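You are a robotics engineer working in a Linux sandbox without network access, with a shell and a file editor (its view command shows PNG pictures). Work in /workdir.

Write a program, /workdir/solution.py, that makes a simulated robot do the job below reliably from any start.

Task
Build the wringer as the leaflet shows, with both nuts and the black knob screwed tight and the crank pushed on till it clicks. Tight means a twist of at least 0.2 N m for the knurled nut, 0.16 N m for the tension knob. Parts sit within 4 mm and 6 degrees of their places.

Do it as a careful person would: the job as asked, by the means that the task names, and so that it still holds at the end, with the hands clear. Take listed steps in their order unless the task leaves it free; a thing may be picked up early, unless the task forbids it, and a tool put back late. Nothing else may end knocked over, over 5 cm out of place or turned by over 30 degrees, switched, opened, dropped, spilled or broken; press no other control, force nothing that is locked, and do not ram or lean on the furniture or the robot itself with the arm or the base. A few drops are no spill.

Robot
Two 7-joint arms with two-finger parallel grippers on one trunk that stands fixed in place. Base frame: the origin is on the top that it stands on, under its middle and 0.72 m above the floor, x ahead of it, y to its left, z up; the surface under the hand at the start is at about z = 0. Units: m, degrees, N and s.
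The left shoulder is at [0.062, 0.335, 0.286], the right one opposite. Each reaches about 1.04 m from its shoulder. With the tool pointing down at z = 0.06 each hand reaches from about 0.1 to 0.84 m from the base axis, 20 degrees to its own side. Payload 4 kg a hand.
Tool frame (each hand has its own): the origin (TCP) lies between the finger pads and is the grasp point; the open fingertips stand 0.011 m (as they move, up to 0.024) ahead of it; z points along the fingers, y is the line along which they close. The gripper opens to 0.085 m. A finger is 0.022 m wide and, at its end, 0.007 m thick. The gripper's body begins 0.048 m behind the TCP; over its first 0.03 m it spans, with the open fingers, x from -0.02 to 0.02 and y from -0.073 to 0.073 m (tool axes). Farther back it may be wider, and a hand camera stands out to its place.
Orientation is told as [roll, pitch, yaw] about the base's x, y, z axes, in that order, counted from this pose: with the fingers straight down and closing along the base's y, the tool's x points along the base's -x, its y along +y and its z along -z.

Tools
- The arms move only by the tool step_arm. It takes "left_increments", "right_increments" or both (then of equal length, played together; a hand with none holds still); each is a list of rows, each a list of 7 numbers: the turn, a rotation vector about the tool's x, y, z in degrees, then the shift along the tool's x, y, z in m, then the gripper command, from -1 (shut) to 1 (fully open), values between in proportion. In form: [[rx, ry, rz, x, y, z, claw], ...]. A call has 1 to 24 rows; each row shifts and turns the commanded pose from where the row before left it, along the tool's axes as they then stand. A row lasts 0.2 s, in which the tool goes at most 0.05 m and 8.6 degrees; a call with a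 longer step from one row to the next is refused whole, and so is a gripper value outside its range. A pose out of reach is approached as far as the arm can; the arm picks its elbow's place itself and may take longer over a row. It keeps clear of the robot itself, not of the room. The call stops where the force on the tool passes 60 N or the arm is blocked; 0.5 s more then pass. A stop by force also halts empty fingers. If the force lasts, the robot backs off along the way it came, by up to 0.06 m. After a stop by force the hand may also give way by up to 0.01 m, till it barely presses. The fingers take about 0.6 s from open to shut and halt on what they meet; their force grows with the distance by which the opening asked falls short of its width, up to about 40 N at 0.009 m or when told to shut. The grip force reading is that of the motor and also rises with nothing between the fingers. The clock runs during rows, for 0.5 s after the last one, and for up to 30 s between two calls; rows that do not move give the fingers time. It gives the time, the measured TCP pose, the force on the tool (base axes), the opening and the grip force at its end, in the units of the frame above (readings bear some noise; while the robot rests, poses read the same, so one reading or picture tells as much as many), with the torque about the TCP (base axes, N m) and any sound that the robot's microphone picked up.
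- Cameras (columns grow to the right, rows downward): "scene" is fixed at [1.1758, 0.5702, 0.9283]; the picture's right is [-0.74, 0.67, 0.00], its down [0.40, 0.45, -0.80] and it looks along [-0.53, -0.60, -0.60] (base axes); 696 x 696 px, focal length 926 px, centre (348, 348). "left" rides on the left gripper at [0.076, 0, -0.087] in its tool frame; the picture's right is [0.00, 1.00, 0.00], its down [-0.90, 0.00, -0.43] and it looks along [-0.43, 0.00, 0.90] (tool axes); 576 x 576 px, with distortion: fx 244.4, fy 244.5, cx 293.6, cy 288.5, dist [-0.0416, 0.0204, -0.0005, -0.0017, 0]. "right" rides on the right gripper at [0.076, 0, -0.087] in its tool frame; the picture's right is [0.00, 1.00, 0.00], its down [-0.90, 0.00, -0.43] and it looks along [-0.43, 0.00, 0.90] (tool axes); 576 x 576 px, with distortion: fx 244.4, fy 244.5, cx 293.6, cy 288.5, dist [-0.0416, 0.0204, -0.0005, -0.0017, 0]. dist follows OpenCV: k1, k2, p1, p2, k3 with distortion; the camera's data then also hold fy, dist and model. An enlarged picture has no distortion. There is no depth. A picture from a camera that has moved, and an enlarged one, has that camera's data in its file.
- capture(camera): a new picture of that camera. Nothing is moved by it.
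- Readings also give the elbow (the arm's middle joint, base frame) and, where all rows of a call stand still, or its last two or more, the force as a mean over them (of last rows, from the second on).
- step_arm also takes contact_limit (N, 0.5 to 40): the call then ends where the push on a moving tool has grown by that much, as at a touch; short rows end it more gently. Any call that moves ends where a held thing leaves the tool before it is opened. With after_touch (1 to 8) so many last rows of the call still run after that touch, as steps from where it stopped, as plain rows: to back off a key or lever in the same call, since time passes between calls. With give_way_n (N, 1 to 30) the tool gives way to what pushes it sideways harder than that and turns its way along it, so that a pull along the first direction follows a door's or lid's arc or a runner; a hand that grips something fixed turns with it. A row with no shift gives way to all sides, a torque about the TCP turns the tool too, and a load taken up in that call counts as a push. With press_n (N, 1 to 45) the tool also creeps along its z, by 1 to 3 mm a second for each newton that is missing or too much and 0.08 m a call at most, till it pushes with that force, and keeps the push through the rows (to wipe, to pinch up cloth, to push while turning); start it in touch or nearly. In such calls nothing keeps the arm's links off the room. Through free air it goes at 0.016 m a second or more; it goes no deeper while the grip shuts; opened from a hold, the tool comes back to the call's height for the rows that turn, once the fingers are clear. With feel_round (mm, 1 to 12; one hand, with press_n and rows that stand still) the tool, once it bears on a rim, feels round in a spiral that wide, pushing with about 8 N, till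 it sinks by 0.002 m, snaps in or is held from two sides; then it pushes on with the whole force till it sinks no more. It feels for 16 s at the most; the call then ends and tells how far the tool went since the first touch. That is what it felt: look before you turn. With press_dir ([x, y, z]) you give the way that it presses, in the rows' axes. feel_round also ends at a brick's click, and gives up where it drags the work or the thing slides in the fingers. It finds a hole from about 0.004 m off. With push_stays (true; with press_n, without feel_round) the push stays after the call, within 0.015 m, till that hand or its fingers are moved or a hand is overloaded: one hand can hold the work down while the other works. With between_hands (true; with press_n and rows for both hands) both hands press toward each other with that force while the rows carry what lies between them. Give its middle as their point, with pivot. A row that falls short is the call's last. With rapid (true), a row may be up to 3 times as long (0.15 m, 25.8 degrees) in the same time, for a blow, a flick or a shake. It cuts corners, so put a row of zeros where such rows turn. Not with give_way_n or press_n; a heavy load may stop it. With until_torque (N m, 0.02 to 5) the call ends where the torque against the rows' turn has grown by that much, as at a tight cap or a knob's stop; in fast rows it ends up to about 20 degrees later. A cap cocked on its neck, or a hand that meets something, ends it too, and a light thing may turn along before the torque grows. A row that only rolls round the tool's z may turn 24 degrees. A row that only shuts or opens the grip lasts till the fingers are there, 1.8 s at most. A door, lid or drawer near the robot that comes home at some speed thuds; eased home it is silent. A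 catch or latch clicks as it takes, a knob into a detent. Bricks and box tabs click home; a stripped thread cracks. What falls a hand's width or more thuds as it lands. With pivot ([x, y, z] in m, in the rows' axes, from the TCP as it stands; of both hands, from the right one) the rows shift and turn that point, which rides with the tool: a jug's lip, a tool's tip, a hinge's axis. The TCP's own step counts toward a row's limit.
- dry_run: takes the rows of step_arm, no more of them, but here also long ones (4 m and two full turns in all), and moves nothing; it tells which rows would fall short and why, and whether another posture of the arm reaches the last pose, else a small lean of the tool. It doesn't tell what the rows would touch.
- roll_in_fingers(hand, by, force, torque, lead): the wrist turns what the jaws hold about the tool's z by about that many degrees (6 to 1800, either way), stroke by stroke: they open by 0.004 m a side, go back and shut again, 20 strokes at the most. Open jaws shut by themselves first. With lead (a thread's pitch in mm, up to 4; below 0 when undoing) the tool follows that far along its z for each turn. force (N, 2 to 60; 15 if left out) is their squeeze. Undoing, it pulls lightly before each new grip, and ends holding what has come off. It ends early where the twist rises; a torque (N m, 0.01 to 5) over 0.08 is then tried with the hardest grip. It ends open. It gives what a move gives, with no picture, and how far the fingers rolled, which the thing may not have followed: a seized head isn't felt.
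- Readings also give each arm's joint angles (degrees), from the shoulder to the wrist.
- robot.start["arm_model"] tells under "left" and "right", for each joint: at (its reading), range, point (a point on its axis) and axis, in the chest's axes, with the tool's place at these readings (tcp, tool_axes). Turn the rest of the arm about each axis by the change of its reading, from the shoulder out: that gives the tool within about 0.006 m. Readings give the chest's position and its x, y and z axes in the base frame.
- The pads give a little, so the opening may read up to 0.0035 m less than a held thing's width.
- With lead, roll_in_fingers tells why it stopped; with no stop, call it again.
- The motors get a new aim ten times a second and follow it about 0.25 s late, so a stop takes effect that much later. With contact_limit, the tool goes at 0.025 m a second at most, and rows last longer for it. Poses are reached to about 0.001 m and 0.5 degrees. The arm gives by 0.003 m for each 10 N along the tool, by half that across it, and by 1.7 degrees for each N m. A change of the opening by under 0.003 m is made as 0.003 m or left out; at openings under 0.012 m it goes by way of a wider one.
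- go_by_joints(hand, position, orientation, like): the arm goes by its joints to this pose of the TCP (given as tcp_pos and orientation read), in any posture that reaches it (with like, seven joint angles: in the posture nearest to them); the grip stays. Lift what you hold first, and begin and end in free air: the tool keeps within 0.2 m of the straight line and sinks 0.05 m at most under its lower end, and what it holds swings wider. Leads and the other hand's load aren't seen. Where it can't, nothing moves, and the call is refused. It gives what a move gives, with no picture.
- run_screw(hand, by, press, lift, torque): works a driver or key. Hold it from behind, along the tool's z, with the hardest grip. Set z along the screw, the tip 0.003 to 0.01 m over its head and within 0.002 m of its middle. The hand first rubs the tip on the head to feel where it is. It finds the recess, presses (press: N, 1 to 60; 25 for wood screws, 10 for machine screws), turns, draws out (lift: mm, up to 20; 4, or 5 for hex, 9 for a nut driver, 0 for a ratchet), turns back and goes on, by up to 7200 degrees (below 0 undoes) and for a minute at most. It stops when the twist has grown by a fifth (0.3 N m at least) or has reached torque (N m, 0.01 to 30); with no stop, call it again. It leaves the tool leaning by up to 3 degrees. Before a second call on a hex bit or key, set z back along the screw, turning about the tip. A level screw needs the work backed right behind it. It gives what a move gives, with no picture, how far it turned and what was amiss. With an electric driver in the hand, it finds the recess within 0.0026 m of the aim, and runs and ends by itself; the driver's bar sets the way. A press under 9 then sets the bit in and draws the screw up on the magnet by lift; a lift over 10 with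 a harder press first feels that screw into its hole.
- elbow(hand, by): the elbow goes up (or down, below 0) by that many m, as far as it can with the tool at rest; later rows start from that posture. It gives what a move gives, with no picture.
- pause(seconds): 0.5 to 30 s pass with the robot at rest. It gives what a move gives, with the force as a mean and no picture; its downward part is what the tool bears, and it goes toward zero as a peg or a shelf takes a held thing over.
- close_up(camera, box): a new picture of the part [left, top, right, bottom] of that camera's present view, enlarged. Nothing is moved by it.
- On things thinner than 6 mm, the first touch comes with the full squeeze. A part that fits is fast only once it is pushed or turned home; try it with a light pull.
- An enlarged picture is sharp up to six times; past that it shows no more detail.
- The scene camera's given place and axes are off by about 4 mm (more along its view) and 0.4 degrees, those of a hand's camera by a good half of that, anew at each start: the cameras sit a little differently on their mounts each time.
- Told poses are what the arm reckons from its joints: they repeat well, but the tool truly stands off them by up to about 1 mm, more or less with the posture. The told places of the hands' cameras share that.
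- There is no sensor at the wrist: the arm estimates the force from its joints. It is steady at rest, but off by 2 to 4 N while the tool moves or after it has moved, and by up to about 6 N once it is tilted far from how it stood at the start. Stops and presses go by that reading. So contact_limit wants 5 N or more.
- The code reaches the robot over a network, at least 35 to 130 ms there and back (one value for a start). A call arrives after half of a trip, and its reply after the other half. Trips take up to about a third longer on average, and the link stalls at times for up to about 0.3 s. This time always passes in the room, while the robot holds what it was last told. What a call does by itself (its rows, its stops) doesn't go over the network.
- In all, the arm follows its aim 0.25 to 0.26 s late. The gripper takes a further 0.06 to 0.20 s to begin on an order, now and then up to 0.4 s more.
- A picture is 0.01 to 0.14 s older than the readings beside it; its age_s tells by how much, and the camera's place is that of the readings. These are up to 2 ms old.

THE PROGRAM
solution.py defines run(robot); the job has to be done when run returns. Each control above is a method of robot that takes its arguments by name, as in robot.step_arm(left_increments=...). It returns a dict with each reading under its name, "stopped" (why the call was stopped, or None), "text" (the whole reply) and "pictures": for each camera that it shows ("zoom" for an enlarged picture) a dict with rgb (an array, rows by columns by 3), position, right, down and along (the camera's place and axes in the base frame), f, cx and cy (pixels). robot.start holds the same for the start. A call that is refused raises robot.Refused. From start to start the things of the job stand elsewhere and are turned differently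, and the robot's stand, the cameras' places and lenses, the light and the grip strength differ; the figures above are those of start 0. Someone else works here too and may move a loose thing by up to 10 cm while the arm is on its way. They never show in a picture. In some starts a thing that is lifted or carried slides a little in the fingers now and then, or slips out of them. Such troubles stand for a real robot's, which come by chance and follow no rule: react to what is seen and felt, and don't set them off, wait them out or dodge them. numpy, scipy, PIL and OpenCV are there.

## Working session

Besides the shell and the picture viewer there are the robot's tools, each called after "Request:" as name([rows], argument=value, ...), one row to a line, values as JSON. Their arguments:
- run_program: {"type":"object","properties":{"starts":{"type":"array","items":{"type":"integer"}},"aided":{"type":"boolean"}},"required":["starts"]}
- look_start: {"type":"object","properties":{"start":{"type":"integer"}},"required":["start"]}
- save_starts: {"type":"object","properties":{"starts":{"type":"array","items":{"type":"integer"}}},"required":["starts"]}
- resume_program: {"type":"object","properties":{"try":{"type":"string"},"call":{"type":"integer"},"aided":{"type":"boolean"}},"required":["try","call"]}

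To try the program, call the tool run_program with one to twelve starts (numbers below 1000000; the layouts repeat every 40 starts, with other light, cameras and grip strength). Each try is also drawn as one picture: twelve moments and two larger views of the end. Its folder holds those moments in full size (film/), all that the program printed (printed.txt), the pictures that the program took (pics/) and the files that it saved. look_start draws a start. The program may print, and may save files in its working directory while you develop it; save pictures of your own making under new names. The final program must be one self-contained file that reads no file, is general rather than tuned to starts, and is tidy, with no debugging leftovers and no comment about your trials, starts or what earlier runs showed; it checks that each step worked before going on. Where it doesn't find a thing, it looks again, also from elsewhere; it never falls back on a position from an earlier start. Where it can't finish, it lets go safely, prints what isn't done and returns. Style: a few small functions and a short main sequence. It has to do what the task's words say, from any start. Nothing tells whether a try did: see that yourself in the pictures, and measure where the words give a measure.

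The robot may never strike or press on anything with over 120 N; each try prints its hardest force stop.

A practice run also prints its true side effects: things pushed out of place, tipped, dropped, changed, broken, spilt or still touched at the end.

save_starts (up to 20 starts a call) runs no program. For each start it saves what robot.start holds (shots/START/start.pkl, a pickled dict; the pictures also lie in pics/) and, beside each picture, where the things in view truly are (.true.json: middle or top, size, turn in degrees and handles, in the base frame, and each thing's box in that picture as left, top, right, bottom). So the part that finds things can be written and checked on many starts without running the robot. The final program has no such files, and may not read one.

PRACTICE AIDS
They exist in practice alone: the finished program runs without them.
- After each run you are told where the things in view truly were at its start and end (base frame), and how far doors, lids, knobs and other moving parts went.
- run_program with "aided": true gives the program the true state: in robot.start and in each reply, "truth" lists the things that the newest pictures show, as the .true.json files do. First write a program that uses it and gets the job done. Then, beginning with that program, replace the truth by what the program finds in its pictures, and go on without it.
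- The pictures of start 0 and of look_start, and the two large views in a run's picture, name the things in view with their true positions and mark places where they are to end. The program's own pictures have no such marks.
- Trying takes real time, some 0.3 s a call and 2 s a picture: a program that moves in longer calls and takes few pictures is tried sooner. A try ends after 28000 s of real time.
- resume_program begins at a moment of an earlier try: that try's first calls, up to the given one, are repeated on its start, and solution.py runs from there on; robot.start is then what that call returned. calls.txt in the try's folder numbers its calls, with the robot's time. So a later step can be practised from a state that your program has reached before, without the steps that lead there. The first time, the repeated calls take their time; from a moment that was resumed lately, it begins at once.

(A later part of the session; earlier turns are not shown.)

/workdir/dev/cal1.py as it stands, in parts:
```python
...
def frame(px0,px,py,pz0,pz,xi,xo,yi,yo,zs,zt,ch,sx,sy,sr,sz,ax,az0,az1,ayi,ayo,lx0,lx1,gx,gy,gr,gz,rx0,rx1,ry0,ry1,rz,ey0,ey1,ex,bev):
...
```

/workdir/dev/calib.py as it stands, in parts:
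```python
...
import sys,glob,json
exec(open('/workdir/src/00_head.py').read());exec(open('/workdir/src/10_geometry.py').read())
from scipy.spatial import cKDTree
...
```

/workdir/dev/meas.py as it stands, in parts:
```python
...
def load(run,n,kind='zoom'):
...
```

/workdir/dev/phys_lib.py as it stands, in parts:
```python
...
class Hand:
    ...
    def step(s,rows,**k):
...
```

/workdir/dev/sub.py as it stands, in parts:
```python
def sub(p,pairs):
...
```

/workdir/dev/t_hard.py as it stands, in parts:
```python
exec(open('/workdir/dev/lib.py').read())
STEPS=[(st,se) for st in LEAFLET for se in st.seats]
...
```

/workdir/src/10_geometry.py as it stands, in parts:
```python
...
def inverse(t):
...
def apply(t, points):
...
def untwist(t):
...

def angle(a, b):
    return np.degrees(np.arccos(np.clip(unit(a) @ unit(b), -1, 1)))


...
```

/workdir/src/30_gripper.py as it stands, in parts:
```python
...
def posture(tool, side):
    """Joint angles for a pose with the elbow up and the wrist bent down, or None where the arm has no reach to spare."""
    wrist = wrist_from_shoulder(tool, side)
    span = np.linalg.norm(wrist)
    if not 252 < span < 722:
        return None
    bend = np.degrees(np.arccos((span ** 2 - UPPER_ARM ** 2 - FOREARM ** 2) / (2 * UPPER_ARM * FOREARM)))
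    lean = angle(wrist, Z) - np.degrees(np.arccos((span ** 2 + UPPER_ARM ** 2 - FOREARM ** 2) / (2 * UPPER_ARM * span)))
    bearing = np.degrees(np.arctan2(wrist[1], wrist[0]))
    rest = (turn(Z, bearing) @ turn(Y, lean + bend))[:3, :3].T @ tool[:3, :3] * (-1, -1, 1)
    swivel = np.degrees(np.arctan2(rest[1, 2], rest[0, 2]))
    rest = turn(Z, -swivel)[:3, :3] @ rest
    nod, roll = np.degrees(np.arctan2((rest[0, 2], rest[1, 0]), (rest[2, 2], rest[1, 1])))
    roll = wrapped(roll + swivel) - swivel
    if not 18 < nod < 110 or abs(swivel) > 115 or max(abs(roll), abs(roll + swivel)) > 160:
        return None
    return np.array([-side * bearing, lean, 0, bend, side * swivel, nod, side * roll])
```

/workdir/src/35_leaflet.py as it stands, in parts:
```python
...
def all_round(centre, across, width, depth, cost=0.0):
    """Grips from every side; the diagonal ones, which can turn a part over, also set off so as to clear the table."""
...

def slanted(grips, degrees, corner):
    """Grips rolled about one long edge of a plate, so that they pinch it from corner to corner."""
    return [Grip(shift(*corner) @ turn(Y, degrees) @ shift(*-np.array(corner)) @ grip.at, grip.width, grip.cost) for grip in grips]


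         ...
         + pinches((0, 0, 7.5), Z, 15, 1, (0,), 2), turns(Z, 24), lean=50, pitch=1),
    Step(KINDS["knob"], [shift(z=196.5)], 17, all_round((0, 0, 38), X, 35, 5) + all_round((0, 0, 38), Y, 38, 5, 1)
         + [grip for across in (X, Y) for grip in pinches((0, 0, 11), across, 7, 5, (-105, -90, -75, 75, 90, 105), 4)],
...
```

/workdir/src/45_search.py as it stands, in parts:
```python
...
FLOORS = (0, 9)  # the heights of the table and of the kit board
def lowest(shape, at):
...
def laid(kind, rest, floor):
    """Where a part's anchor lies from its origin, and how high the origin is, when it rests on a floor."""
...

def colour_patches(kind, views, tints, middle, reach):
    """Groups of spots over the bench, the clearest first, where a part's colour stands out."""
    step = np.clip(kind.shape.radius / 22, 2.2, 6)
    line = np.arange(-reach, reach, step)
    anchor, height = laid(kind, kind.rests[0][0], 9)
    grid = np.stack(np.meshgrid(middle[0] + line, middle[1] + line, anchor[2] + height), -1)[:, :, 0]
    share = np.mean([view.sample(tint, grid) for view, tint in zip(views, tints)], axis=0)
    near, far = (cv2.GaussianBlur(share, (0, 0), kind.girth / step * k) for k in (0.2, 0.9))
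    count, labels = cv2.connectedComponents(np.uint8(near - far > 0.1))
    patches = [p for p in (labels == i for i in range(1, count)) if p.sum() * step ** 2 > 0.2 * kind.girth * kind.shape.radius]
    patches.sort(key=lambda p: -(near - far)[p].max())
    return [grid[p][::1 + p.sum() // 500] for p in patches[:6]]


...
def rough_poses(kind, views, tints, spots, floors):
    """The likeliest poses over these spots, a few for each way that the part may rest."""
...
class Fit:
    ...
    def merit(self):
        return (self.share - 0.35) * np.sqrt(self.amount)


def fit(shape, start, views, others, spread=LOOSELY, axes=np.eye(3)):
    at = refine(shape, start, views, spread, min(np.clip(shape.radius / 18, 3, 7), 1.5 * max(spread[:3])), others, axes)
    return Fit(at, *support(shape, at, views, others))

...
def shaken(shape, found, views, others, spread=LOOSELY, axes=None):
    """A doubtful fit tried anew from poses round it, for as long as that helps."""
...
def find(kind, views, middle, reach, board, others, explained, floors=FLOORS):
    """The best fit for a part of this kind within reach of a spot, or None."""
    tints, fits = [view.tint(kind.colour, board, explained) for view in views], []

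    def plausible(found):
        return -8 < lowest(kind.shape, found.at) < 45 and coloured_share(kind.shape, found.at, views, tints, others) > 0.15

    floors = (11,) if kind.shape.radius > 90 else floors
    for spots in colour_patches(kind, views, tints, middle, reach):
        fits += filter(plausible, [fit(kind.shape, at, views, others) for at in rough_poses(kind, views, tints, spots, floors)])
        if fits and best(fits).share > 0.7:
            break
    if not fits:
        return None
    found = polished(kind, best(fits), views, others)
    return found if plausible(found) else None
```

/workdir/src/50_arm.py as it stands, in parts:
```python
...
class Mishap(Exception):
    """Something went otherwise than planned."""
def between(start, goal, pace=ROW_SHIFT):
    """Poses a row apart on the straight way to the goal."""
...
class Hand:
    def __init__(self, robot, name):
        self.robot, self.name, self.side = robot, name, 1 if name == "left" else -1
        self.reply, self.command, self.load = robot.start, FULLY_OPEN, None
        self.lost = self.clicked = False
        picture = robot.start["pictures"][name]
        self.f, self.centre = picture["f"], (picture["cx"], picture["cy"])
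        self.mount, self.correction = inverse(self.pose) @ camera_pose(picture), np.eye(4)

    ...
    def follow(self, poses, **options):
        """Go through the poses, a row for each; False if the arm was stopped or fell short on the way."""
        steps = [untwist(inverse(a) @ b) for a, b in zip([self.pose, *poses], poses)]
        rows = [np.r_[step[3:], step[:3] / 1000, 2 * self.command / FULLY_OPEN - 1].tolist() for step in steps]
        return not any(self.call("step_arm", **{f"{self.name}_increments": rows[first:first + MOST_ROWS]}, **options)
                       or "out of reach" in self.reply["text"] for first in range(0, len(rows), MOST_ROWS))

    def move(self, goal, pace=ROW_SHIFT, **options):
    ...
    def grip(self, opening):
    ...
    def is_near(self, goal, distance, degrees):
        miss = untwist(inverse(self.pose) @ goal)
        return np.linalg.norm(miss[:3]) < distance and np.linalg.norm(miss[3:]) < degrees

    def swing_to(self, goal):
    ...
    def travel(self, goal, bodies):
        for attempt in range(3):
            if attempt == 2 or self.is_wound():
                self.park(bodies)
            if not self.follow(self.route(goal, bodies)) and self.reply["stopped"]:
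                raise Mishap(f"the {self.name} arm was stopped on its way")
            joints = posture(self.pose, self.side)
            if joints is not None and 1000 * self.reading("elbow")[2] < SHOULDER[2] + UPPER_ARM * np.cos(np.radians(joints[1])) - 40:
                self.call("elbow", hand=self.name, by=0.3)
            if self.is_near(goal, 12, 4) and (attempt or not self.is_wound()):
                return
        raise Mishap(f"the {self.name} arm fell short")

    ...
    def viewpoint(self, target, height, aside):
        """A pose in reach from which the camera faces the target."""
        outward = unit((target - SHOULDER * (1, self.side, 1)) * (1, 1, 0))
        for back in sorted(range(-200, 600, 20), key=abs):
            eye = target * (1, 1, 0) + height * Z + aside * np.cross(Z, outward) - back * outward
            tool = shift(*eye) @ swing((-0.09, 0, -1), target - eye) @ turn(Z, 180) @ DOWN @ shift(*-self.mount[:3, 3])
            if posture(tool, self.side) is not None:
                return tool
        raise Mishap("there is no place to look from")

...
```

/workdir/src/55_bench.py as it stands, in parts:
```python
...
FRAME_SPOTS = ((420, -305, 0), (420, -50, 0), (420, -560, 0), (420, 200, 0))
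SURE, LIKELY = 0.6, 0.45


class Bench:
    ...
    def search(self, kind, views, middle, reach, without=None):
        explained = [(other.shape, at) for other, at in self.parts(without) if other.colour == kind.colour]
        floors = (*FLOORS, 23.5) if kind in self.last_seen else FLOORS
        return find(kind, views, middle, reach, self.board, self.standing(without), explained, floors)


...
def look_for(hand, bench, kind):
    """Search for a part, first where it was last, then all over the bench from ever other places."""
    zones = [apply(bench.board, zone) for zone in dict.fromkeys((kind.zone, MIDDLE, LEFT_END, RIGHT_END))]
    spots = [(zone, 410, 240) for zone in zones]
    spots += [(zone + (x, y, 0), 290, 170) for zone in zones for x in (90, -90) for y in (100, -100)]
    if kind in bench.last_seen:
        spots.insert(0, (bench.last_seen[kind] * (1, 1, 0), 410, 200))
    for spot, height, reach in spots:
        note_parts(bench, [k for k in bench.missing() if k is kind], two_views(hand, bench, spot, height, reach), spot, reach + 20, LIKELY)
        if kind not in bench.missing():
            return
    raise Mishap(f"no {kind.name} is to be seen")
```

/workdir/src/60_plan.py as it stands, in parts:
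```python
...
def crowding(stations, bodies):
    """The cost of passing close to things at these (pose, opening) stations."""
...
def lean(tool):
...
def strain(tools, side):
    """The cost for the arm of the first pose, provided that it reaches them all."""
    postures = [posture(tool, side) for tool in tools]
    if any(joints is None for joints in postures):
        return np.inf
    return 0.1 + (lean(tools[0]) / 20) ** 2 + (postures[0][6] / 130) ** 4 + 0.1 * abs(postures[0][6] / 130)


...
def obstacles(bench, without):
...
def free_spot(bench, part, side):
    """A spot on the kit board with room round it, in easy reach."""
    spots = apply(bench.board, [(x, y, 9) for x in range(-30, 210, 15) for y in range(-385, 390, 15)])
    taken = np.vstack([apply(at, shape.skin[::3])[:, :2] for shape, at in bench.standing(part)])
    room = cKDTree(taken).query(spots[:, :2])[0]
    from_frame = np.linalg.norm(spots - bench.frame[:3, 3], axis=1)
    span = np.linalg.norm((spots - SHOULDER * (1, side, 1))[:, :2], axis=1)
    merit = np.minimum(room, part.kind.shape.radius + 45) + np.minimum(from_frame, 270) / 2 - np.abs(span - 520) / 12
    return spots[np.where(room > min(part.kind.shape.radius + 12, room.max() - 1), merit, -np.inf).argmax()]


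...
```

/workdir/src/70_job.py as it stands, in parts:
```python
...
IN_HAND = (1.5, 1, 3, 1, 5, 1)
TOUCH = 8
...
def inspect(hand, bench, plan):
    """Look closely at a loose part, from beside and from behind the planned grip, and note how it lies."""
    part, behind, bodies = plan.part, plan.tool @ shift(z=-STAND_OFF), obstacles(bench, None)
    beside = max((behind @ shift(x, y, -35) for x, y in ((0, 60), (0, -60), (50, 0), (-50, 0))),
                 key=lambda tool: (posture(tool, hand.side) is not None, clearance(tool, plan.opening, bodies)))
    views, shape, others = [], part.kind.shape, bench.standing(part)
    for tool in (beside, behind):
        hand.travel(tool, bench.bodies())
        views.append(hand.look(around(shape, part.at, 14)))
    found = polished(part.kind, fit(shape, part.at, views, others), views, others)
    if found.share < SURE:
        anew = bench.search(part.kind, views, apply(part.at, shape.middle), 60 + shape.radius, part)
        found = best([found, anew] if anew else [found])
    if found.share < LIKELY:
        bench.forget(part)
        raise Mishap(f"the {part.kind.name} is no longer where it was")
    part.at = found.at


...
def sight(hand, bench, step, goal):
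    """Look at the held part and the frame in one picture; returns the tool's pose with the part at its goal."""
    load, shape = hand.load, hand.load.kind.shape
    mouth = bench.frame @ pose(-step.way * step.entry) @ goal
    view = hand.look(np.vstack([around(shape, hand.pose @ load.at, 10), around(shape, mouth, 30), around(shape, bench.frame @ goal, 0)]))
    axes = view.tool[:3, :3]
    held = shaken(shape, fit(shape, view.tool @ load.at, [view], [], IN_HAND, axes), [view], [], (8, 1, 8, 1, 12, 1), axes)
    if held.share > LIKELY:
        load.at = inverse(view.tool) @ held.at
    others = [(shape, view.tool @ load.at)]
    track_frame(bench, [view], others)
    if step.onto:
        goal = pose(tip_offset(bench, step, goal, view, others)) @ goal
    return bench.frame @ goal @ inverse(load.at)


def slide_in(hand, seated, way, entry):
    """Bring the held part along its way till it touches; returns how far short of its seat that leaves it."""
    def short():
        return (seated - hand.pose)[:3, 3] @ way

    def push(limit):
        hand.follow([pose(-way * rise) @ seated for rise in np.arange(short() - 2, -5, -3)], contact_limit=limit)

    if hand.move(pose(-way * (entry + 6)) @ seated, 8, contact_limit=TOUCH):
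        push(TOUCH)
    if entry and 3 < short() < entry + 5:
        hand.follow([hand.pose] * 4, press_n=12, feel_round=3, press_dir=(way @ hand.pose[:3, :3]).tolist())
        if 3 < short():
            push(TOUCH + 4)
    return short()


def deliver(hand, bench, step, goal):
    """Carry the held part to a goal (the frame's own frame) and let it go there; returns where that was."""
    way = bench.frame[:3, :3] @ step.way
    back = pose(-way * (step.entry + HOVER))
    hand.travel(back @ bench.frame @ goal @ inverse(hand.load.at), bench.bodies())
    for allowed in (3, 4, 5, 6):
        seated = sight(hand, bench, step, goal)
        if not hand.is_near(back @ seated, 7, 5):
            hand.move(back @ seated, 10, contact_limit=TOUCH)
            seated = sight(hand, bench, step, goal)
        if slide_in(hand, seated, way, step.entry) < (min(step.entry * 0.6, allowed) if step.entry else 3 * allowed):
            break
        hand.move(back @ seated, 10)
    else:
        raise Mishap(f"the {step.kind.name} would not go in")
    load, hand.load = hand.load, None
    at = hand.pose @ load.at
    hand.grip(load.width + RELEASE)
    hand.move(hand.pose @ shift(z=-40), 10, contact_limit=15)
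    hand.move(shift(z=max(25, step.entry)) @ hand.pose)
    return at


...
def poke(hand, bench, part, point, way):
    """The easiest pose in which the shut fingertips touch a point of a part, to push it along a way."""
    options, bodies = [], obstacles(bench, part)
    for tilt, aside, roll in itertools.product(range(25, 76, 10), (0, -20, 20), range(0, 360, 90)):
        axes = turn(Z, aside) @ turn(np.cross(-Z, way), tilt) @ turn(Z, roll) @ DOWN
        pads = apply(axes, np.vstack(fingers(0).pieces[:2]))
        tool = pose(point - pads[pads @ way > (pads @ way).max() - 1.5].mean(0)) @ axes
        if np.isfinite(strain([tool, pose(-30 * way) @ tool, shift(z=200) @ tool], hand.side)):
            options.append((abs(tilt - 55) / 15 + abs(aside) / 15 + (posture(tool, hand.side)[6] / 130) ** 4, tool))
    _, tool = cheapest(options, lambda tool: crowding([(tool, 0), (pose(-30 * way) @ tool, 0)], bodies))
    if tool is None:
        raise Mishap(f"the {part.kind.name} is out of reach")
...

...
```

```bash
cd /workdir && cat > /tmp/e5.py <<'EOF'
import sys,re; sys.path.insert(0,'/workdir/dev')
from sub import sub
sub('src/10_geometry.py',[('''def angle(a, b):''','''def close(a, b, distance, degrees):
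    miss = untwist(inverse(a) @ b)
    return np.linalg.norm(miss[:3]) < distance and np.linalg.norm(miss[3:]) < degrees


def angle(a, b):''')])
sub('src/30_gripper.py',[("    if not 252 < span < 722:\n","    from_trunk = np.hypot(wrist[0] + 20, max(wrist[2], 0)) if side * wrist[1] < -150 else np.inf\n    if not 252 < span < 722 or from_trunk < 170:\n")])
sub('src/35_leaflet.py',[('''def slanted(''','''def side_on(grips, centre):
    """Grips, dearer where the hand's camera would look down the part's axis and so not see how it leans."""
    return [replace(grip, cost=grip.cost + 8 * (angle(apply(grip.at, (76, 0, -87)) - centre, Z) < 30)) for grip in grips]


def slanted('''),
("17, all_round((0, 0, 38), X, 35, 5) + all_round((0, 0, 38), Y, 38, 5, 1)","17, side_on(all_round((0, 0, 38), X, 35, 5) + all_round((0, 0, 38), Y, 38, 5, 1), 38 * Z)")])
sub('src/45_search.py',[
("def colour_patches(kind, views, tints, middle, reach):","def colour_patches(kind, views, tints, middle, reach, floor):"),
("laid(kind, kind.rests[0][0], 9)","laid(kind, kind.rests[0][0], floor)"),
('''        return -8 < lowest(kind.shape, found.at) < 45 and''','''        return -8 < lowest(kind.shape, found.at) - floors[0] < 34 and'''),
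('''    floors = (11,) if kind.shape.radius > 90 else floors
    for spots in colour_patches(kind, views, tints, middle, reach):
        fits += filter(plausible, [fit(kind.shape, at, views, others) for at in rough_poses(kind, views, tints, spots, floors)])''',
'''    levels = (floors[0] + 11,) if kind.shape.radius > 90 else floors
    for spots in colour_patches(kind, views, tints, middle, reach, levels[:2][-1]):
        fits += filter(plausible, [fit(kind.shape, at, views, others) for at in rough_poses(kind, views, tints, spots, levels)])'''),
("    return found if plausible(found) else None","    return found if plausible(found) and found.merit > 0.9 else None"),
('''        return (self.share - 0.35) * np.sqrt(self.amount)
''','''        return (self.share - 0.35) * np.sqrt(self.amount)

    @property
    def evidence(self):
        return self.share * self.amount
''')])
sub('src/50_arm.py',[
("        self.lost = self.clicked = False\n","        self.lost, self.clicked, self.barred = False, False, []\n"),
('''        steps = [untwist(inverse(a) @ b) for a, b in zip([self.pose, *poses], poses)]
''','''        poses = [row for a, b in zip([self.pose, *poses], poses) for row in between(a, b)]
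        steps = [untwist(inverse(a) @ b) for a, b in zip([self.pose, *poses], poses)]
'''),
('''        miss = untwist(inverse(self.pose) @ goal)
        return np.linalg.norm(miss[:3]) < distance and np.linalg.norm(miss[3:]) < degrees
''','''        return close(self.pose, goal, distance, degrees)

    def joints_for(self, tool):
        """The posture for a pose; None if it is out of reach or the arm has fallen short of such a pose before."""
        return None if any(close(tool, other, 90, 30) for other in self.barred) else posture(tool, self.side)
'''),
('''        raise Mishap(f"the {self.name} arm fell short")''','''        self.barred.append(goal)
        raise Mishap(f"the {self.name} arm fell short")'''),
("            if posture(tool, self.side) is not None:","            if self.joints_for(tool) is not None:")])
sub('src/55_bench.py',[
("SURE, LIKELY = 0.6, 0.45\n","SURE, LIKELY = 0.6, 0.45\nPLATE_TOP, BRIDGE_TOP = 23.5, 213\n"),
("floors = (*FLOORS, 23.5) if kind in self.last_seen else FLOORS","floors = (BRIDGE_TOP,) if middle[2] >= BRIDGE_TOP else (*FLOORS, PLATE_TOP) if kind in self.last_seen else FLOORS"),
('''        spots.insert(0, (bench.last_seen[kind] * (1, 1, 0), 410, 200))
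''','''        fallen = [(bench.last_seen[kind] * (1, 1, 0), 410, 200)]
        if any(part.kind.name == "bridge" for part in bench.fitted):
            fallen.append((bench.frame[:3, 3] * (1, 1, 0) + BRIDGE_TOP * Z, 490, 140))
        spots = sorted(fallen, key=lambda spot: np.linalg.norm(spot[0] - bench.last_seen[kind])) + spots
''')])
s=open('/workdir/src/60_plan.py').read()
s=s.replace("posture(tool, side)","hand.joints_for(tool)").replace("SHOULDER * (1, side, 1)","SHOULDER * (1, hand.side, 1)")
s=re.sub(r", side\)",", hand)",s)
s=s.replace("    return 0.1 + (lean(tools[0]) / 20) ** 2 + (postures[0][6] / 130) ** 4 + 0.1 * abs(postures[0][6] / 130)",
"    bend, roll = postures[0][3], abs(postures[0][6]) / 130\n    return 0.1 + (lean(tools[0]) / 20) ** 2 + roll ** 4 + 0.1 * roll + (max(0, bend - 130) / 7) ** 2")
open('/workdir/src/60_plan.py','w').write(s)
s=open('/workdir/src/70_job.py').read()
s=s.replace("posture(tool, hand.side) is not None","hand.joints_for(tool) is not None").replace("posture(tool, hand.side)[6]","hand.joints_for(tool)[6]").replace("hand.side)","hand)")
open('/workdir/src/70_job.py','w').write(s)
sub('src/70_job.py',[
('''    held = shaken(shape, fit(shape, view.tool @ load.at, [view], [], IN_HAND, axes), [view], [], (8, 1, 8, 1, 12, 1), axes)
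''','''    held = fit(shape, view.tool @ load.at, [view], [], IN_HAND, axes)
    slid = shaken(shape, held, [view], [], (8, 1, 8, 1, 12, 1), axes)
    held = slid if slid.evidence > 1.17 * held.evidence else held
'''),
('''def slide_in(''','''def aim(hand, bench, step, goal, back):
    """Sight the held part on its goal, once more if that takes a real move; returns the tool's pose at the goal."""
    seated = sight(hand, bench, step, goal)
    if hand.is_near(back @ seated, 7, 5):
        return seated
    if np.isinf(strain([seated, back @ seated], hand) + crowding([(seated, hand.load.width)], obstacles(bench, None))):
        raise Mishap(f"the {step.kind.name} has slid too far in the fingers")
    hand.move(back @ seated, 10, contact_limit=TOUCH)
    return sight(hand, bench, step, goal)


def slide_in('''),
('''        seated = sight(hand, bench, step, goal)
        if not hand.is_near(back @ seated, 7, 5):
            hand.move(back @ seated, 10, contact_limit=TOUCH)
            seated = sight(hand, bench, step, goal)
        if slide_in(hand, seated, way, step.entry) < (min''','''        seated = aim(hand, bench, step, goal, back)
        if -7 < slide_in(hand, seated, way, step.entry) < (min'''),
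])
for f in('t_plan','t_hard','t_drop'):
    p=f'/workdir/dev/{f}.py';s=open(p).read().replace(',-1)',',RIGHT)');open(p,'w').write(s)
open('/workdir/dev/lib.py','a').write('RIGHT=Hand.__new__(Hand);RIGHT.side=-1;RIGHT.barred=[]\n')
EOF
python3 /tmp/e5.py && python3 dev/names.py; grep -n "side" src/60_plan.py src/70_job.py | cut -c1-150;  timeout 560 python3 dev/t_plan.py '016_start*' | sed 's/.*bridg/bridg/' | cut -c1-220; python3 dev/t_hard.py 020_start{29,25,0,1,2,4,12,19,30,34}:13  020_start29:{0,1,3,4,5,7,9,10,11}
```

```text
undefined []
unused ['run', '_', '__init__']
long [(225, 142), (465, 142), (1113, 142), (1155, 142), (1183, 142)]
src/60_plan.py:115:    span = np.linalg.norm((spots - SHOULDER * (1, hand.side, 1))[:, :2], axis=1)
src/70_job.py:14:    """Look closely at a loose part, from beside and from behind the planned grip, and note how it lies."""
src/70_job.py:16:    beside = max((behind @ shift(x, y, -35) for x, y in ((0, 60), (0, -60), (50, 0), (-50, 0))),
src/70_job.py:19:    for tool in (beside, behind):
src/70_job.py:151:def put_aside(hand, bench):
src/70_job.py:230:                put_aside(hand, bench)
src/70_job.py:292:    for tilt, aside, roll in itertools.product(range(25, 76, 10), (0, -20, 20), range(0, 360, 90)):
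src/70_job.py:293:        axes = turn(Z, aside) @ turn(np.cross(-Z, way), tilt) @ turn(Z, roll) @ DOWN
src/70_job.py:297:            options.append((abs(tilt - 55) / 15 + abs(aside) / 15 + (hand.joints_for(tool)[6] / 130) ** 4, tool))
src/70_job.py:361:            put_aside(hand, bench)
bridg 2.4(15/0) nut 1.2(16/0) RELAY-nut 23.6(4/0) nut 12.5(45/45) RELAY-knob 27.6(7/0) knob 12.9(45/45) feed  4.3(10/26) crank 4.0(25/25) 5s
bridg 0.6(2/0) nut 1.8(14/5)[3s] nut 8.7(2/45) knob 11.8(42/45) feed  5.4(10/26) crank 4.0(25/25) 8s
bridg 0.4(2/0) nut 0.2(1/0) nut 0.5(5/10) knob 15.7(46/45) feed  5.0(9/26) crank 4.1(25/25) 4s
bridg 0.5(2/0) nut 0.2(2/0)[2s] nut 2.0(12/5) knob 9.5(41/30) feed  5.2(9/26) crank 4.0(25/25) 7s
bridg 0.6(4/0) nut 0.3(6/0) RELAY-nut 23.6(5/0) nut 12.5(45/45) knob 17.1(46/45) feed  3.2(10/26) crank 4.0(24/25) 11s
bridg 0.6(1/0) nut 0.6(8/0) nut 1.2(11/10) RELAY-knob 25.5(16/16) knob 12.6(44/45) feed  5.4(10/26) crank 4.0(25/25) 6s
bridg 0.5(1/0) nut 0.2(1/0) nut 2.7(10/15) RELAY-knob 28.9(15/15) knob 12.8(45/45) feed  4.3(10/26) crank 4.0(25/25) 5s
bridg 0.5(1/0) nut 0.2(3/0) nut 1.8(12/10) knob 0.4(5/5) feed  4.5(9/26) crank 4.0(25/25) 5s
bridg 1.6(19/0) nut 0.2(1/0) nut 0.3(6/0) RELAY-knob 24.2(2/0) knob 12.9(45/45) feed  3.6(9/26) crank 4.1(25/25) 3s
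bridg 1.0(13/0) nut 0.2(2/0) nut 5.0(13/30) RELAY-knob 23.9(2/2) knob 12.4(44/45) feed  6.0(10/26) crank 4.0(25/25) 7s
020_start25:13: knob 12.6(w38 c1 45/45)[0s]
020_start0:13: knob 20.3(w35 c1.5 52/45)[0s]
020_start29:13: RELAY-knob 25.6(w38 c1 0/0)[0s] knob 13.0(w38 c1 45/45)[0s]
020_start1:13: knob 12.6(w38 c1 45/45)[0s]
020_start4:13: knob 7.0(w35 c0.0 40/30)[0s]
020_start12:13: knob 0.3(w35 c0.0 4/0)[0s]
020_start2:13: knob 15.7(w38 c2.5 46/45)[0s]
020_start19:13: RELAY-knob 24.3(w38 c1 0/0)[0s] knob 12.9(w38 c1 45/45)[0s]
020_start30:13: RELAY-knob 25.6(w38 c1 15/15)[1s] knob 12.9(w38 c1 45/45)[0s]
020_start34:13: RELAY-knob 24.4(w38 c1 9/9)[0s] knob 12.5(w38 c1 46/45)[0s]
020_start29:0: drip  2.8(w58 c0 5/13)[0s]
020_start29:3: drive 1.9(w42 c0 0/15)[0s]
020_start29:4: press 1.4(w42 c0 0/15)[0s]
020_start29:1: fork 2.5(w22 c0.0 5/5)[1s]
020_start29:7: buffe 0.4(w22 c0.0 0/0)[0s]
020_start29:9: bar 1.1(w26 c0 0/0)[0s]
020_start29:10: bridg 0.7(w60 c0 0/0)[0s]
020_start29:11: nut 0.2(w27 c0.0 0/0)[0s]
020_start29:5: block 1.7(w22 c0.0 5/5)[1s]
```

```bash
cd /workdir && cat dev/build.sh && cat dev/full_main.py && dev/build.sh dev/trace.py dev/full_main.py && wc -l solution.py src/*.py && python3 -c "import ast;ast.parse(open('solution.py').read())" && nproc
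```

```text
#!/bin/bash
# build.sh [dev files...] : src + dev layers -> solution.py
cd /workdir; cat src/*.py "$@" > solution.py; python3 -c "import ast;ast.parse(open('solution.py').read())" && wc -l solution.py
def rel(t):return brief(inverse(T.bench.frame)@t)
traced('choose',lambda p,h,b,st,*a:f"{st.kind.name} cost {p.cost:.1f} seats {p.seats} w {p.grip.width} open {p.opening} lean {lean(p.tool):.0f}/{lean(b.frame@p.goal@p.grip.at):.0f} part {brief(p.part.at)} goal {brief(p.goal)}")
_fit=fit
def fit(*a,**k):
    T.fit=r=_fit(*a,**k);return r
_shaken=shaken
def shaken(shape,f,*a,**k):
    r=_shaken(shape,f,*a,**k)
    if T.tag in('inspect','sight','seen_near'):P(f'    shaken {f.share:.2f}->{r.share:.2f}/{r.amount:.0f}')
    return r
traced('inspect',lambda r,h,b,p:f"{brief(p.part.at)} {versus(p.part.kind,p.part.at)}")
traced('take',lambda r,h,b,p:f"held-vs-plan {brief(h.load.at@p.grip.at)}")
_sight=sight
def sight(h,b,*a):
    T.held0,T.frame0=h.load.at,b.frame;return _sight(h,b,*a)
traced('track_frame',lambda r,b,*a:f"{T.fit.share:.2f}/{T.fit.amount:.0f} {brief(b.frame)}")
traced('tip_offset',lambda r,*a:f"{T.fit.share:.2f}/{T.fit.amount:.0f} {r}")
traced('sight',lambda r,h,b,*a:f"held change (tool axes) {apply(h.load.at,h.load.kind.shape.middle)-apply(T.held0,h.load.kind.shape.middle)} {untwist(h.load.at@inverse(T.held0))[3:]} seated {brief(r)} {versus(h.load.kind,h.pose@h.load.at)}")
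traced('slide_in',lambda r,h,seated,*a:f"SHORT {r:.1f} off {(h.pose-seated)[:3,3]}")
traced('seen_near',lambda r,h,b,k,seats,*a:f"{k.name} {r[0].share:.2f}/{r[0].amount:.0f} OFF {r[1]:.1f} vs seat {brief(inverse(b.frame@seats[0])@r[0].at)} {versus(k,r[0].at)}")
for n in('put_aside','look_for','screw_down','push_crank','is_seated','deliver','take_stock'):traced(n)
_fit_part=fit_part
def fit_part(hand,bench,step,seat):
    n=len(bench.fitted);P(f'== STEP {n} {step.kind.name} call {T.calls} wall {time.time()-T.t0:.0f} cpu {time.process_time():.0f}')
    pickle.dump(dict(bench=state(bench),calls=T.calls,hands={k:{a:b for a,b in vars(h).items() if a not in('robot','reply')} for k,h in T.hands.items()}),open(f'state{n}.pkl','wb'))
    _fit_part(hand,bench,step,seat)
_hand=Hand.__init__
def hand_init(self,robot,name):
    T.hands=T.hands or {};T.hands[name]=self
    if RESUME:vars(self).update(SAVED['hands'][name]);self.robot,self.reply=robot,robot.start
    else:_hand(self,robot,name)
Hand.__init__=hand_init
RESUME=None
_run=run
def run(robot):
    global SAVED,make_room,take_stock,assemble
    if RESUME:
        SAVED=pickle.load(open(f'/workdir/runs/{RESUME[0]}/state{RESUME[1]}.pkl','rb'));T.calls=SAVED['calls'];_assemble=assemble
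        def make_room(*a):pass
        def take_stock(h,b):
            s=SAVED['bench'];b.board,b.frame=s['board'],s['frame'];b.loose=[Part(KINDS[n],a) for n,a in s['loose']];b.fitted=[Part(KINDS[n],a) for n,a in s['fitted']]
        def assemble(l,r,b,todo):
            del todo[:RESUME[1]];del todo[RESUME[2]:];_assemble(l,r,b,todo)
    _run(Spy(robot));P(f'END wall {time.time()-T.t0:.0f} cpu {time.process_time():.0f}')
1679 solution.py
  1679 solution.py
    11 src/00_head.py
   155 src/10_geometry.py
    73 src/20_parts.py
    68 src/25_kinds.py
    74 src/30_gripper.py
    86 src/35_leaflet.py
   145 src/40_views.py
   147 src/45_search.py
   177 src/50_arm.py
    96 src/55_bench.py
   174 src/60_plan.py
   377 src/70_job.py
  3262 total
2
```

```bash
cd /workdir && cat src/00_head.py src/10_geometry.py src/20_parts.py src/25_kinds.py
```

```text
import itertools
from contextlib import suppress
from dataclasses import dataclass, field, replace
from functools import lru_cache

import cv2
import numpy as np
from scipy.sparse.csgraph import dijkstra
from scipy.spatial import ConvexHull, cKDTree
from scipy.spatial.transform import Rotation

# ---------------------------------------------------------------- geometry (mm and degrees throughout)

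X, Y, Z = np.eye(3)


def unit(v):
    v = np.asarray(v, float)
    return v / np.maximum(np.linalg.norm(v, axis=-1, keepdims=True), 1e-9)


def pose(position=(0, 0, 0), axes=np.eye(3)):
    result = np.eye(4)
    result[:3, :3], result[:3, 3] = axes, position
    return result


def shift(x=0.0, y=0.0, z=0.0):
    return pose((x, y, z))


def turn(axis, degrees):
    return pose(axes=Rotation.from_rotvec(unit(axis) * np.radians(degrees)).as_matrix())


def inverse(t):
    return pose(-t[:3, :3].T @ t[:3, 3], t[:3, :3].T)


def apply(t, points):
    return np.asarray(points, float) @ t[:3, :3].T + t[:3, 3]


def twist(step):
    """The pose for a shift (first three numbers) and a rotation vector (last three)."""
    return pose(step[:3], Rotation.from_rotvec(step[3:], degrees=True).as_matrix())


def untwist(t):
    return np.r_[t[:3, 3], Rotation.from_matrix(t[:3, :3]).as_rotvec(degrees=True)]


def close(a, b, distance, degrees):
    miss = untwist(inverse(a) @ b)
    return np.linalg.norm(miss[:3]) < distance and np.linalg.norm(miss[3:]) < degrees


def angle(a, b):
    return np.degrees(np.arccos(np.clip(unit(a) @ unit(b), -1, 1)))


def swing(a, b):
    """The shortest turn that takes direction a to direction b."""
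    axis = np.cross(a, b)
    if np.linalg.norm(axis) < 1e-6:
        axis = np.cross(a, (0.3, 0.5, 0.8))
    return turn(axis, angle(a, b))


def heading(t):
    return turn(Z, np.degrees(np.arctan2(t[1, 0], t[0, 0])))


def level(t):
    return shift(*t[:2, 3]) @ heading(t)


def box(x, y, z, chamfer=0.0):
    """Corners of a box from its three spans; the chamfer runs round its top."""
    x, y, z = sorted(x), sorted(y), sorted(z)
    corners = [(a, b, c) for a in x for b in y for c in (z[0], z[1] - chamfer)]
    if chamfer:
        corners += [(a, b, z[1]) for a in (x[0] + chamfer, x[1] - chamfer) for b in (y[0] + chamfer, y[1] - chamfer)]
    return np.array(corners, float)


def rod(profile, at=np.eye(4), sides=24):
    """Corners of a turned piece from (height, radius) pairs along the z of `at`."""
    a = np.arange(sides) * 2 * np.pi / sides
    return apply(at, np.vstack([np.c_[r * np.cos(a), r * np.sin(a), np.full(sides, z)] for z, r in profile]))


def hull_edges(corners):
    """The face planes of a convex piece, and its edges as (start, end, normal, normal)."""
    hull = ConvexHull(corners)
    planes = hull.equations
    same = np.abs(planes[:, None] - planes[None]).max(2) < 1e-4
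    face = same.argmax(1)
    edges = [(*corners[np.delete(hull.simplices[i], k)], planes[i, :3], planes[j, :3])
             for i in range(len(planes)) for k, j in enumerate(hull.neighbors[i]) if face[i] < face[j]]
    return planes[np.unique(face)], edges


class Shape:
    """A body made of convex pieces, with sample points along its edges and round the mouths of its holes."""

    def __init__(self, pieces, holes=(), bevel=0.0, spacing=2.0, smooth=False):
        self.pieces, self.bevel = pieces, bevel
        hulls = [hull_edges(p) for p in pieces]
        self.planes = np.vstack([planes for planes, _ in hulls])
        self.first = np.cumsum([0] + [len(planes) for planes, _ in hulls[:-1]])
        self.corners = np.vstack(pieces)
        self.middle = (self.corners.min(0) + self.corners.max(0)) / 2
        self.radius = np.linalg.norm(self.corners - self.middle, axis=1).max()
        samples = []
        for a, b, n1, n2 in (edge for _, edges in hulls for edge in edges):
            count = max(1, round(np.linalg.norm(b - a) / spacing))
            samples += [(a + (b - a) * (i + 0.5) / count, unit(b - a), n1, n2) for i in range(count)]
        samples = np.array(samples)
        beside = [self.distance(samples[:, 0] + 0.3 * samples[:, i] - 0.1 * samples[:, 5 - i]) < 0 for i in (2, 3)]
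        covered = self.distance(samples[:, 0] + 0.3 * unit(samples[:, 2] + samples[:, 3])) < 0
        samples = samples[~(beside[0] | beside[1]) & ~covered]
        self.skin = samples[:, 0]
        crease = (samples[:, 2] * samples[:, 3]).sum(1) < (-1 if smooth else 0.85)
        for at, radius in holes:
            ring = apply(at, [(radius * np.cos(a), radius * np.sin(a), 0) for a in np.arange(24) * np.pi / 12])
            samples = np.vstack([samples, [(p, unit(np.cross(at[:3, 2], p - at[:3, 3])), at[:3, 2], at[:3, 2]) for p in ring]])
        self.samples = samples
        self.crease = np.r_[crease, np.ones(len(samples) - len(crease), bool)]

    def distance(self, points):
        """Roughly how far each point lies outside the body; below zero inside."""
        heights = points @ self.planes[:, :3].T + self.planes[:, 3]
        return np.maximum.reduceat(heights, self.first, axis=1).min(1)

    def hides(self, points, eye, margin=-0.3):
        """Which points have the body, grown by the margin, between them and the eye."""
        rays = eye - points
        along = np.clip(((self.middle - points) * rays).sum(1) / (rays * rays).sum(1), 0, 1)
        near = np.linalg.norm(points + along[:, None] * rays - self.middle, axis=1) < self.radius + 3
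        hidden = np.zeros(len(points), bool)
        if near.any():
            height = points[near] @ self.planes[:, :3].T + self.planes[:, 3] - margin
            climb = rays[near] @ self.planes[:, :3].T
            crossing = -height / np.where(np.abs(climb) < 1e-9, 1e-9, climb)
            enter = np.maximum.reduceat(np.where(climb < 0, crossing, 0), self.first, axis=1)
            leave = np.minimum.reduceat(np.where(climb >= 0, crossing, 1), self.first, axis=1)
            hidden[near] = (np.maximum(enter, 0) < leave).any(1)
        return hidden

    def edges_from(self, eye, most):
        """Points, directions and outline flags of the edges that the body shows to the eye, up to so many."""
        point, tangent, n1, n2 = self.samples.transpose(1, 0, 2)
        view = unit(eye - point)
        facing1, facing2 = (view * n1).sum(1), (view * n2).sum(1)
        outline = facing1 * facing2 < 0
        shown = np.flatnonzero(outline | (self.crease & (facing1 > 0.1) & (facing2 > 0.1)))
        shown = shown[::1 + len(shown) // most]
        shown = shown[~self.hides(point[shown], eye)]
        point, tangent, n1, n2, view, outline = (a[shown] for a in (point, tangent, n1, n2, view, outline))
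        sideways = unit(np.cross(tangent, view))
        flip = np.where((sideways * (n1 + n2)).sum(1) < 0, -1, 1)[:, None]
        outward = np.where(outline[:, None], sideways * flip, unit(n1 + n2))
        core = point - self.bevel * (n1 + n2) / (1 + (n1 * n2).sum(1, keepdims=True))
        return core + self.bevel * outward, tangent * flip, outline

# ---------------------------------------------------------------- the kit (each shape stands as it does in the wringer)

SIDES = (1, -1)
ALONG_Y = turn(X, -90)


def frame_shape():
    pieces = [box((-60, 85.5), (-148.5, 148.5), (11, 23.5), 1.2)]
    for s in SIDES:
        y = (s * 119, s * 131)
        pieces += [box((-31, 31), y, (23.5, 78)), box((15, 31), y, (78, 199), 2), box((-31, -15), y, (78, 199), 2),
                   box((31, 78), y, (88.5, 100.5)), box((57, 69), y, (23.5, 88.5)),
                   rod([(199, 3), (224, 3), (225, 2)], shift(-s * 23, s * 125), 12),
                   rod([(100.5, 3.9), (114, 3.9), (115, 2.9)], shift(62, s * 125), 12),
                   box((-12, 12), (s * 101, s * 106), (23.5, 28), 1)]
        pieces += [box((t * 31, t * 35.5), (s * 58, s * 82), (23.5, 28), 1) for t in SIDES]
    return Shape(pieces, bevel=0.4, spacing=3)


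def pan_shape():
    walls = [box((s * 26.1, s * 28.7), (-99.85, 99.85), (2, 24)) for s in SIDES]
    walls += [box((-26.1, 26.1), (s * 97.35, s * 99.85), (2, 24)) for s in SIDES]
    return Shape([box((-28.7, 28.7), (-99.85, 99.85), (0, 2))] + walls, bevel=0.3, spacing=4)


def lips(height):
    return [box((s * 14.6, s * 21), (t * 6.6, t * 11), (0, height)) for s in SIDES for t in SIDES]


def roller_shape(*extra):
    return Shape([rod([(-97.3, 20), (-96.3, 21), (96.3, 21), (97.3, 20)], ALONG_Y),
                  rod([(-112.8, 7), (-110.8, 9), (110.8, 9), (112.8, 7)], ALONG_Y, 16),
                  rod([(-141, 6), (141, 6)], ALONG_Y, 16), *extra], spacing=4)


def plate_shape(half_width, half_length, height, holes, bevel):
    mouths = [(shift(x, y, height), radius) for x, y, radius in holes]
    return Shape([box((-half_width, half_width), (-half_length, half_length), (0, height))], mouths, bevel, spacing=4)


def knob_shape():
    lobes = np.array([(s * x * k, t * y * k, z) for s in SIDES for t in SIDES for x, y in ((1.2, 19.2), (3.3, 18.2), (7.8, 13.5))
                      for z, k in ((31, 0.93), (32.5, 1), (43, 1), (46, 0.84))])
    return Shape([apply(turn(Z, a), lobes) for a in (0, 60, 120)]
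                 + [rod([(24, 7.7), (31, 7.7)]), rod([(0, 2.8), (0.7, 3.5), (24, 3.5)], sides=16)], spacing=1.5, smooth=True)


def crank_shape():
    outline = ((6.2, 10), (9, 8.8), (10.2, 6), (10.2, -63.5), (9, -66.3), (6.2, -67.5))
    arm = np.array([(s * x, y, z) for s in SIDES for y in (19.2, 25.8) for x, z in outline])
    return Shape([rod([(0, 10.5), (19.2, 10.5)], ALONG_Y), arm,
                  rod([(25.8, 10.6), (78.5, 10.6), (81.5, 8.6)], shift(z=-58.4) @ ALONG_Y)], [(turn(X, 90), 5.15)])


FRAME = frame_shape()
BOARD = Shape([box((-74, 245), (-429, 431), (0, 9))], bevel=0.4, spacing=6)
STAND = Shape([rod([(9, 11.2), (35, 11.2)], shift(153, 325))], [(shift(153, 325, 35), 5)])
CRADLE = Shape([box((s * 11 - 39.7, s * 17 - 39.7), (257, 323), (9, 40.5)) for s in SIDES], bevel=0.4)
RACKS = Shape([box((x - 3.5, x + 3.5), (y - half, y + half), (9, 17)) for x in (15, 155) for y, half in ((-215, 13), (-293, 23), (-385, 28))])
PAN = pan_shape()
FORK = Shape([box((-14.6, 14.6), (-11, 11), (0, 8.5))] + lips(60)
             + [box((s * 6.5, s * 14.6), (-11, 11), (8.5, 60), 1.9) for s in SIDES], bevel=0.4)
DRIVE = roller_shape(rod([(141, 4.8), (158.3, 4.8), (159, 4.1)], ALONG_Y, 16))
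ROLLER = roller_shape()
BLOCK = Shape([box((-14.6, 14.6), (-11, 11), (0, 21.8)), rod([(21.8, 4), (43.8, 4), (45, 2.8)], sides=16)] + lips(21.8),
              bevel=0.3, spacing=1.5)
BUFFER = Shape([rod([(0, 11), (16, 11)])], [(shift(z=16), 4.5), (turn(X, 180), 4.5)], spacing=1.5)
BAR = plate_shape(12.85, 136.6, 8, [(0, s * 125, 4.85) for s in SIDES], 0.45)
BRIDGE = plate_shape(30, 140, 14, [(-s * 23, s * 125, 3.3) for s in SIDES] + [(0, 0, 4.2)], 1)
NUT = Shape([rod([(5, 13.5), (15, 13.5)]), rod([(0, 7.7), (5, 7.7)])], [(shift(z=15), 3.3), (turn(X, 180), 3.3)], spacing=1.5)
KNOB = knob_shape()
FEED = plate_shape(23, 136, 8, [(0, s * 125, 4.3) for s in SIDES], 0.3)
CRANK = crank_shape()

# Colours are spans of log(red / green), log(blue / green) and log brightness, all against the kit board's.
BLUE = ((-1.5, -0.2), (0.18, 1.2), (-1.6, 1))
RED = ((0.33, 2), (-0.6, 0.05), (-1.3, 0.6))
YELLOW = ((-0.12, 0.45), (-2.5, -0.42), (-2.2, 0.5))
WOOD = ((0.02, 0.2), (-0.33, -0.08), (-0.5, 0.4))
WHITE = ((-0.25, 0.06), (-0.07, 0.3), (0.08, 1))
GREY = ((-0.22, 0.03), (0.045, 0.4), (-0.8, 1))
BLACK = ((-0.25, 0.18), (-0.17, 0.4), (-5, -0.7))


def resting(*ups, step=12, period=360):
    """The ways to lie with each of these directions of a part upward."""
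    return [[turn(Z, yaw) @ swing(up, Z) for yaw in np.arange(0, period, step)] for up in ups]


def tumbled(*tilts):
    """The ways for a round part to lie with its axis so far from upright."""
    return [[turn(Z, yaw) @ turn(Y, tilt) for yaw in np.arange(0, 360, 18 / max(np.sin(np.radians(tilt)), 0.05))] for tilt in tilts]


def turns(axis, count):
    return [turn(axis, 360 * i / count) for i in range(count)]


def either_way_up(twins, height):
    return twins + [shift(z=height) @ turn(Y, 180) @ twin for twin in twins]


@dataclass(eq=False)
class Kind:
    """How a part looks and lies; its twins are the poses in which it is the same, its ups the ways to set it down,
    and squeeze is how far under its width the fingers are told to close."""

    name: str
    shape: Shape
    colour: tuple
    girth: float
    zone: tuple
    rests: list
    twins: list
    ups: tuple = (Z,)
    squeeze: float = np.inf


@dataclass(eq=False)
class Part:
    kind: Kind
    at: np.ndarray
    width: float = 0.0


MIDDLE, LEFT_END, RIGHT_END = (90, 0, 0), (100, 340, 0), (85, -330, 0)
KINDS = {kind.name: kind for kind in (
    Kind("frame", FRAME, BLUE, 120, MIDDLE, resting(Z, step=4), turns(Z, 1)),
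    Kind("pressure roller", ROLLER, RED, 42, MIDDLE, resting(Z, step=3, period=180), [a @ b for a in turns(Z, 2) for b in turns(Y, 36)]),
    Kind("drive roller", DRIVE, WHITE, 42, MIDDLE, resting(Z, step=3), turns(Y, 36)),
    Kind("bridge", BRIDGE, BLUE, 60, RIGHT_END, resting(Z, step=3, period=180), turns(Z, 2)),
    Kind("bar", BAR, GREY, 26, RIGHT_END, resting(Z, step=2.5, period=180), either_way_up(turns(Z, 2), 8)),
    Kind("feed board", FEED, WOOD, 46, RIGHT_END, resting(Z, step=2.5, period=180), either_way_up(turns(Z, 2), 8)),
    Kind("drip pan", PAN, GREY, 58, LEFT_END, resting(Z, step=4, period=180), turns(Z, 2)),
    Kind("crank", CRANK, BLUE, 20, LEFT_END, resting(Z, X, -X, (0, 3, 1), (0, -1, -1), step=10), turns(Z, 1), ((0, 3, 1),)),
    Kind("fork", FORK, YELLOW, 30, LEFT_END, resting(Z, -Z, period=180) + resting(Y, X), turns(Z, 2), (Z, Y)),
    Kind("knob", KNOB, BLACK, 30, LEFT_END, resting(Z, -Z, period=60) + tumbled(67, 90, 110, 133), turns(Z, 6), (X,)),
    Kind("block", BLOCK, GREY, 26, LEFT_END, resting(Z, period=180) + resting(Y, X, (0, 8, -7), (4, 0, -3)), turns(Z, 2), (Z, Y)),
    Kind("buffer", BUFFER, BLACK, 20, LEFT_END, tumbled(0, 25, 50, 90), either_way_up(turns(Z, 36), 16), (Z, X), 5),
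    Kind("nut", NUT, YELLOW, 24, LEFT_END, tumbled(0, 22, 45, 68, 90, 140, 180), turns(Z, 36), (Z, X)),
)}
```

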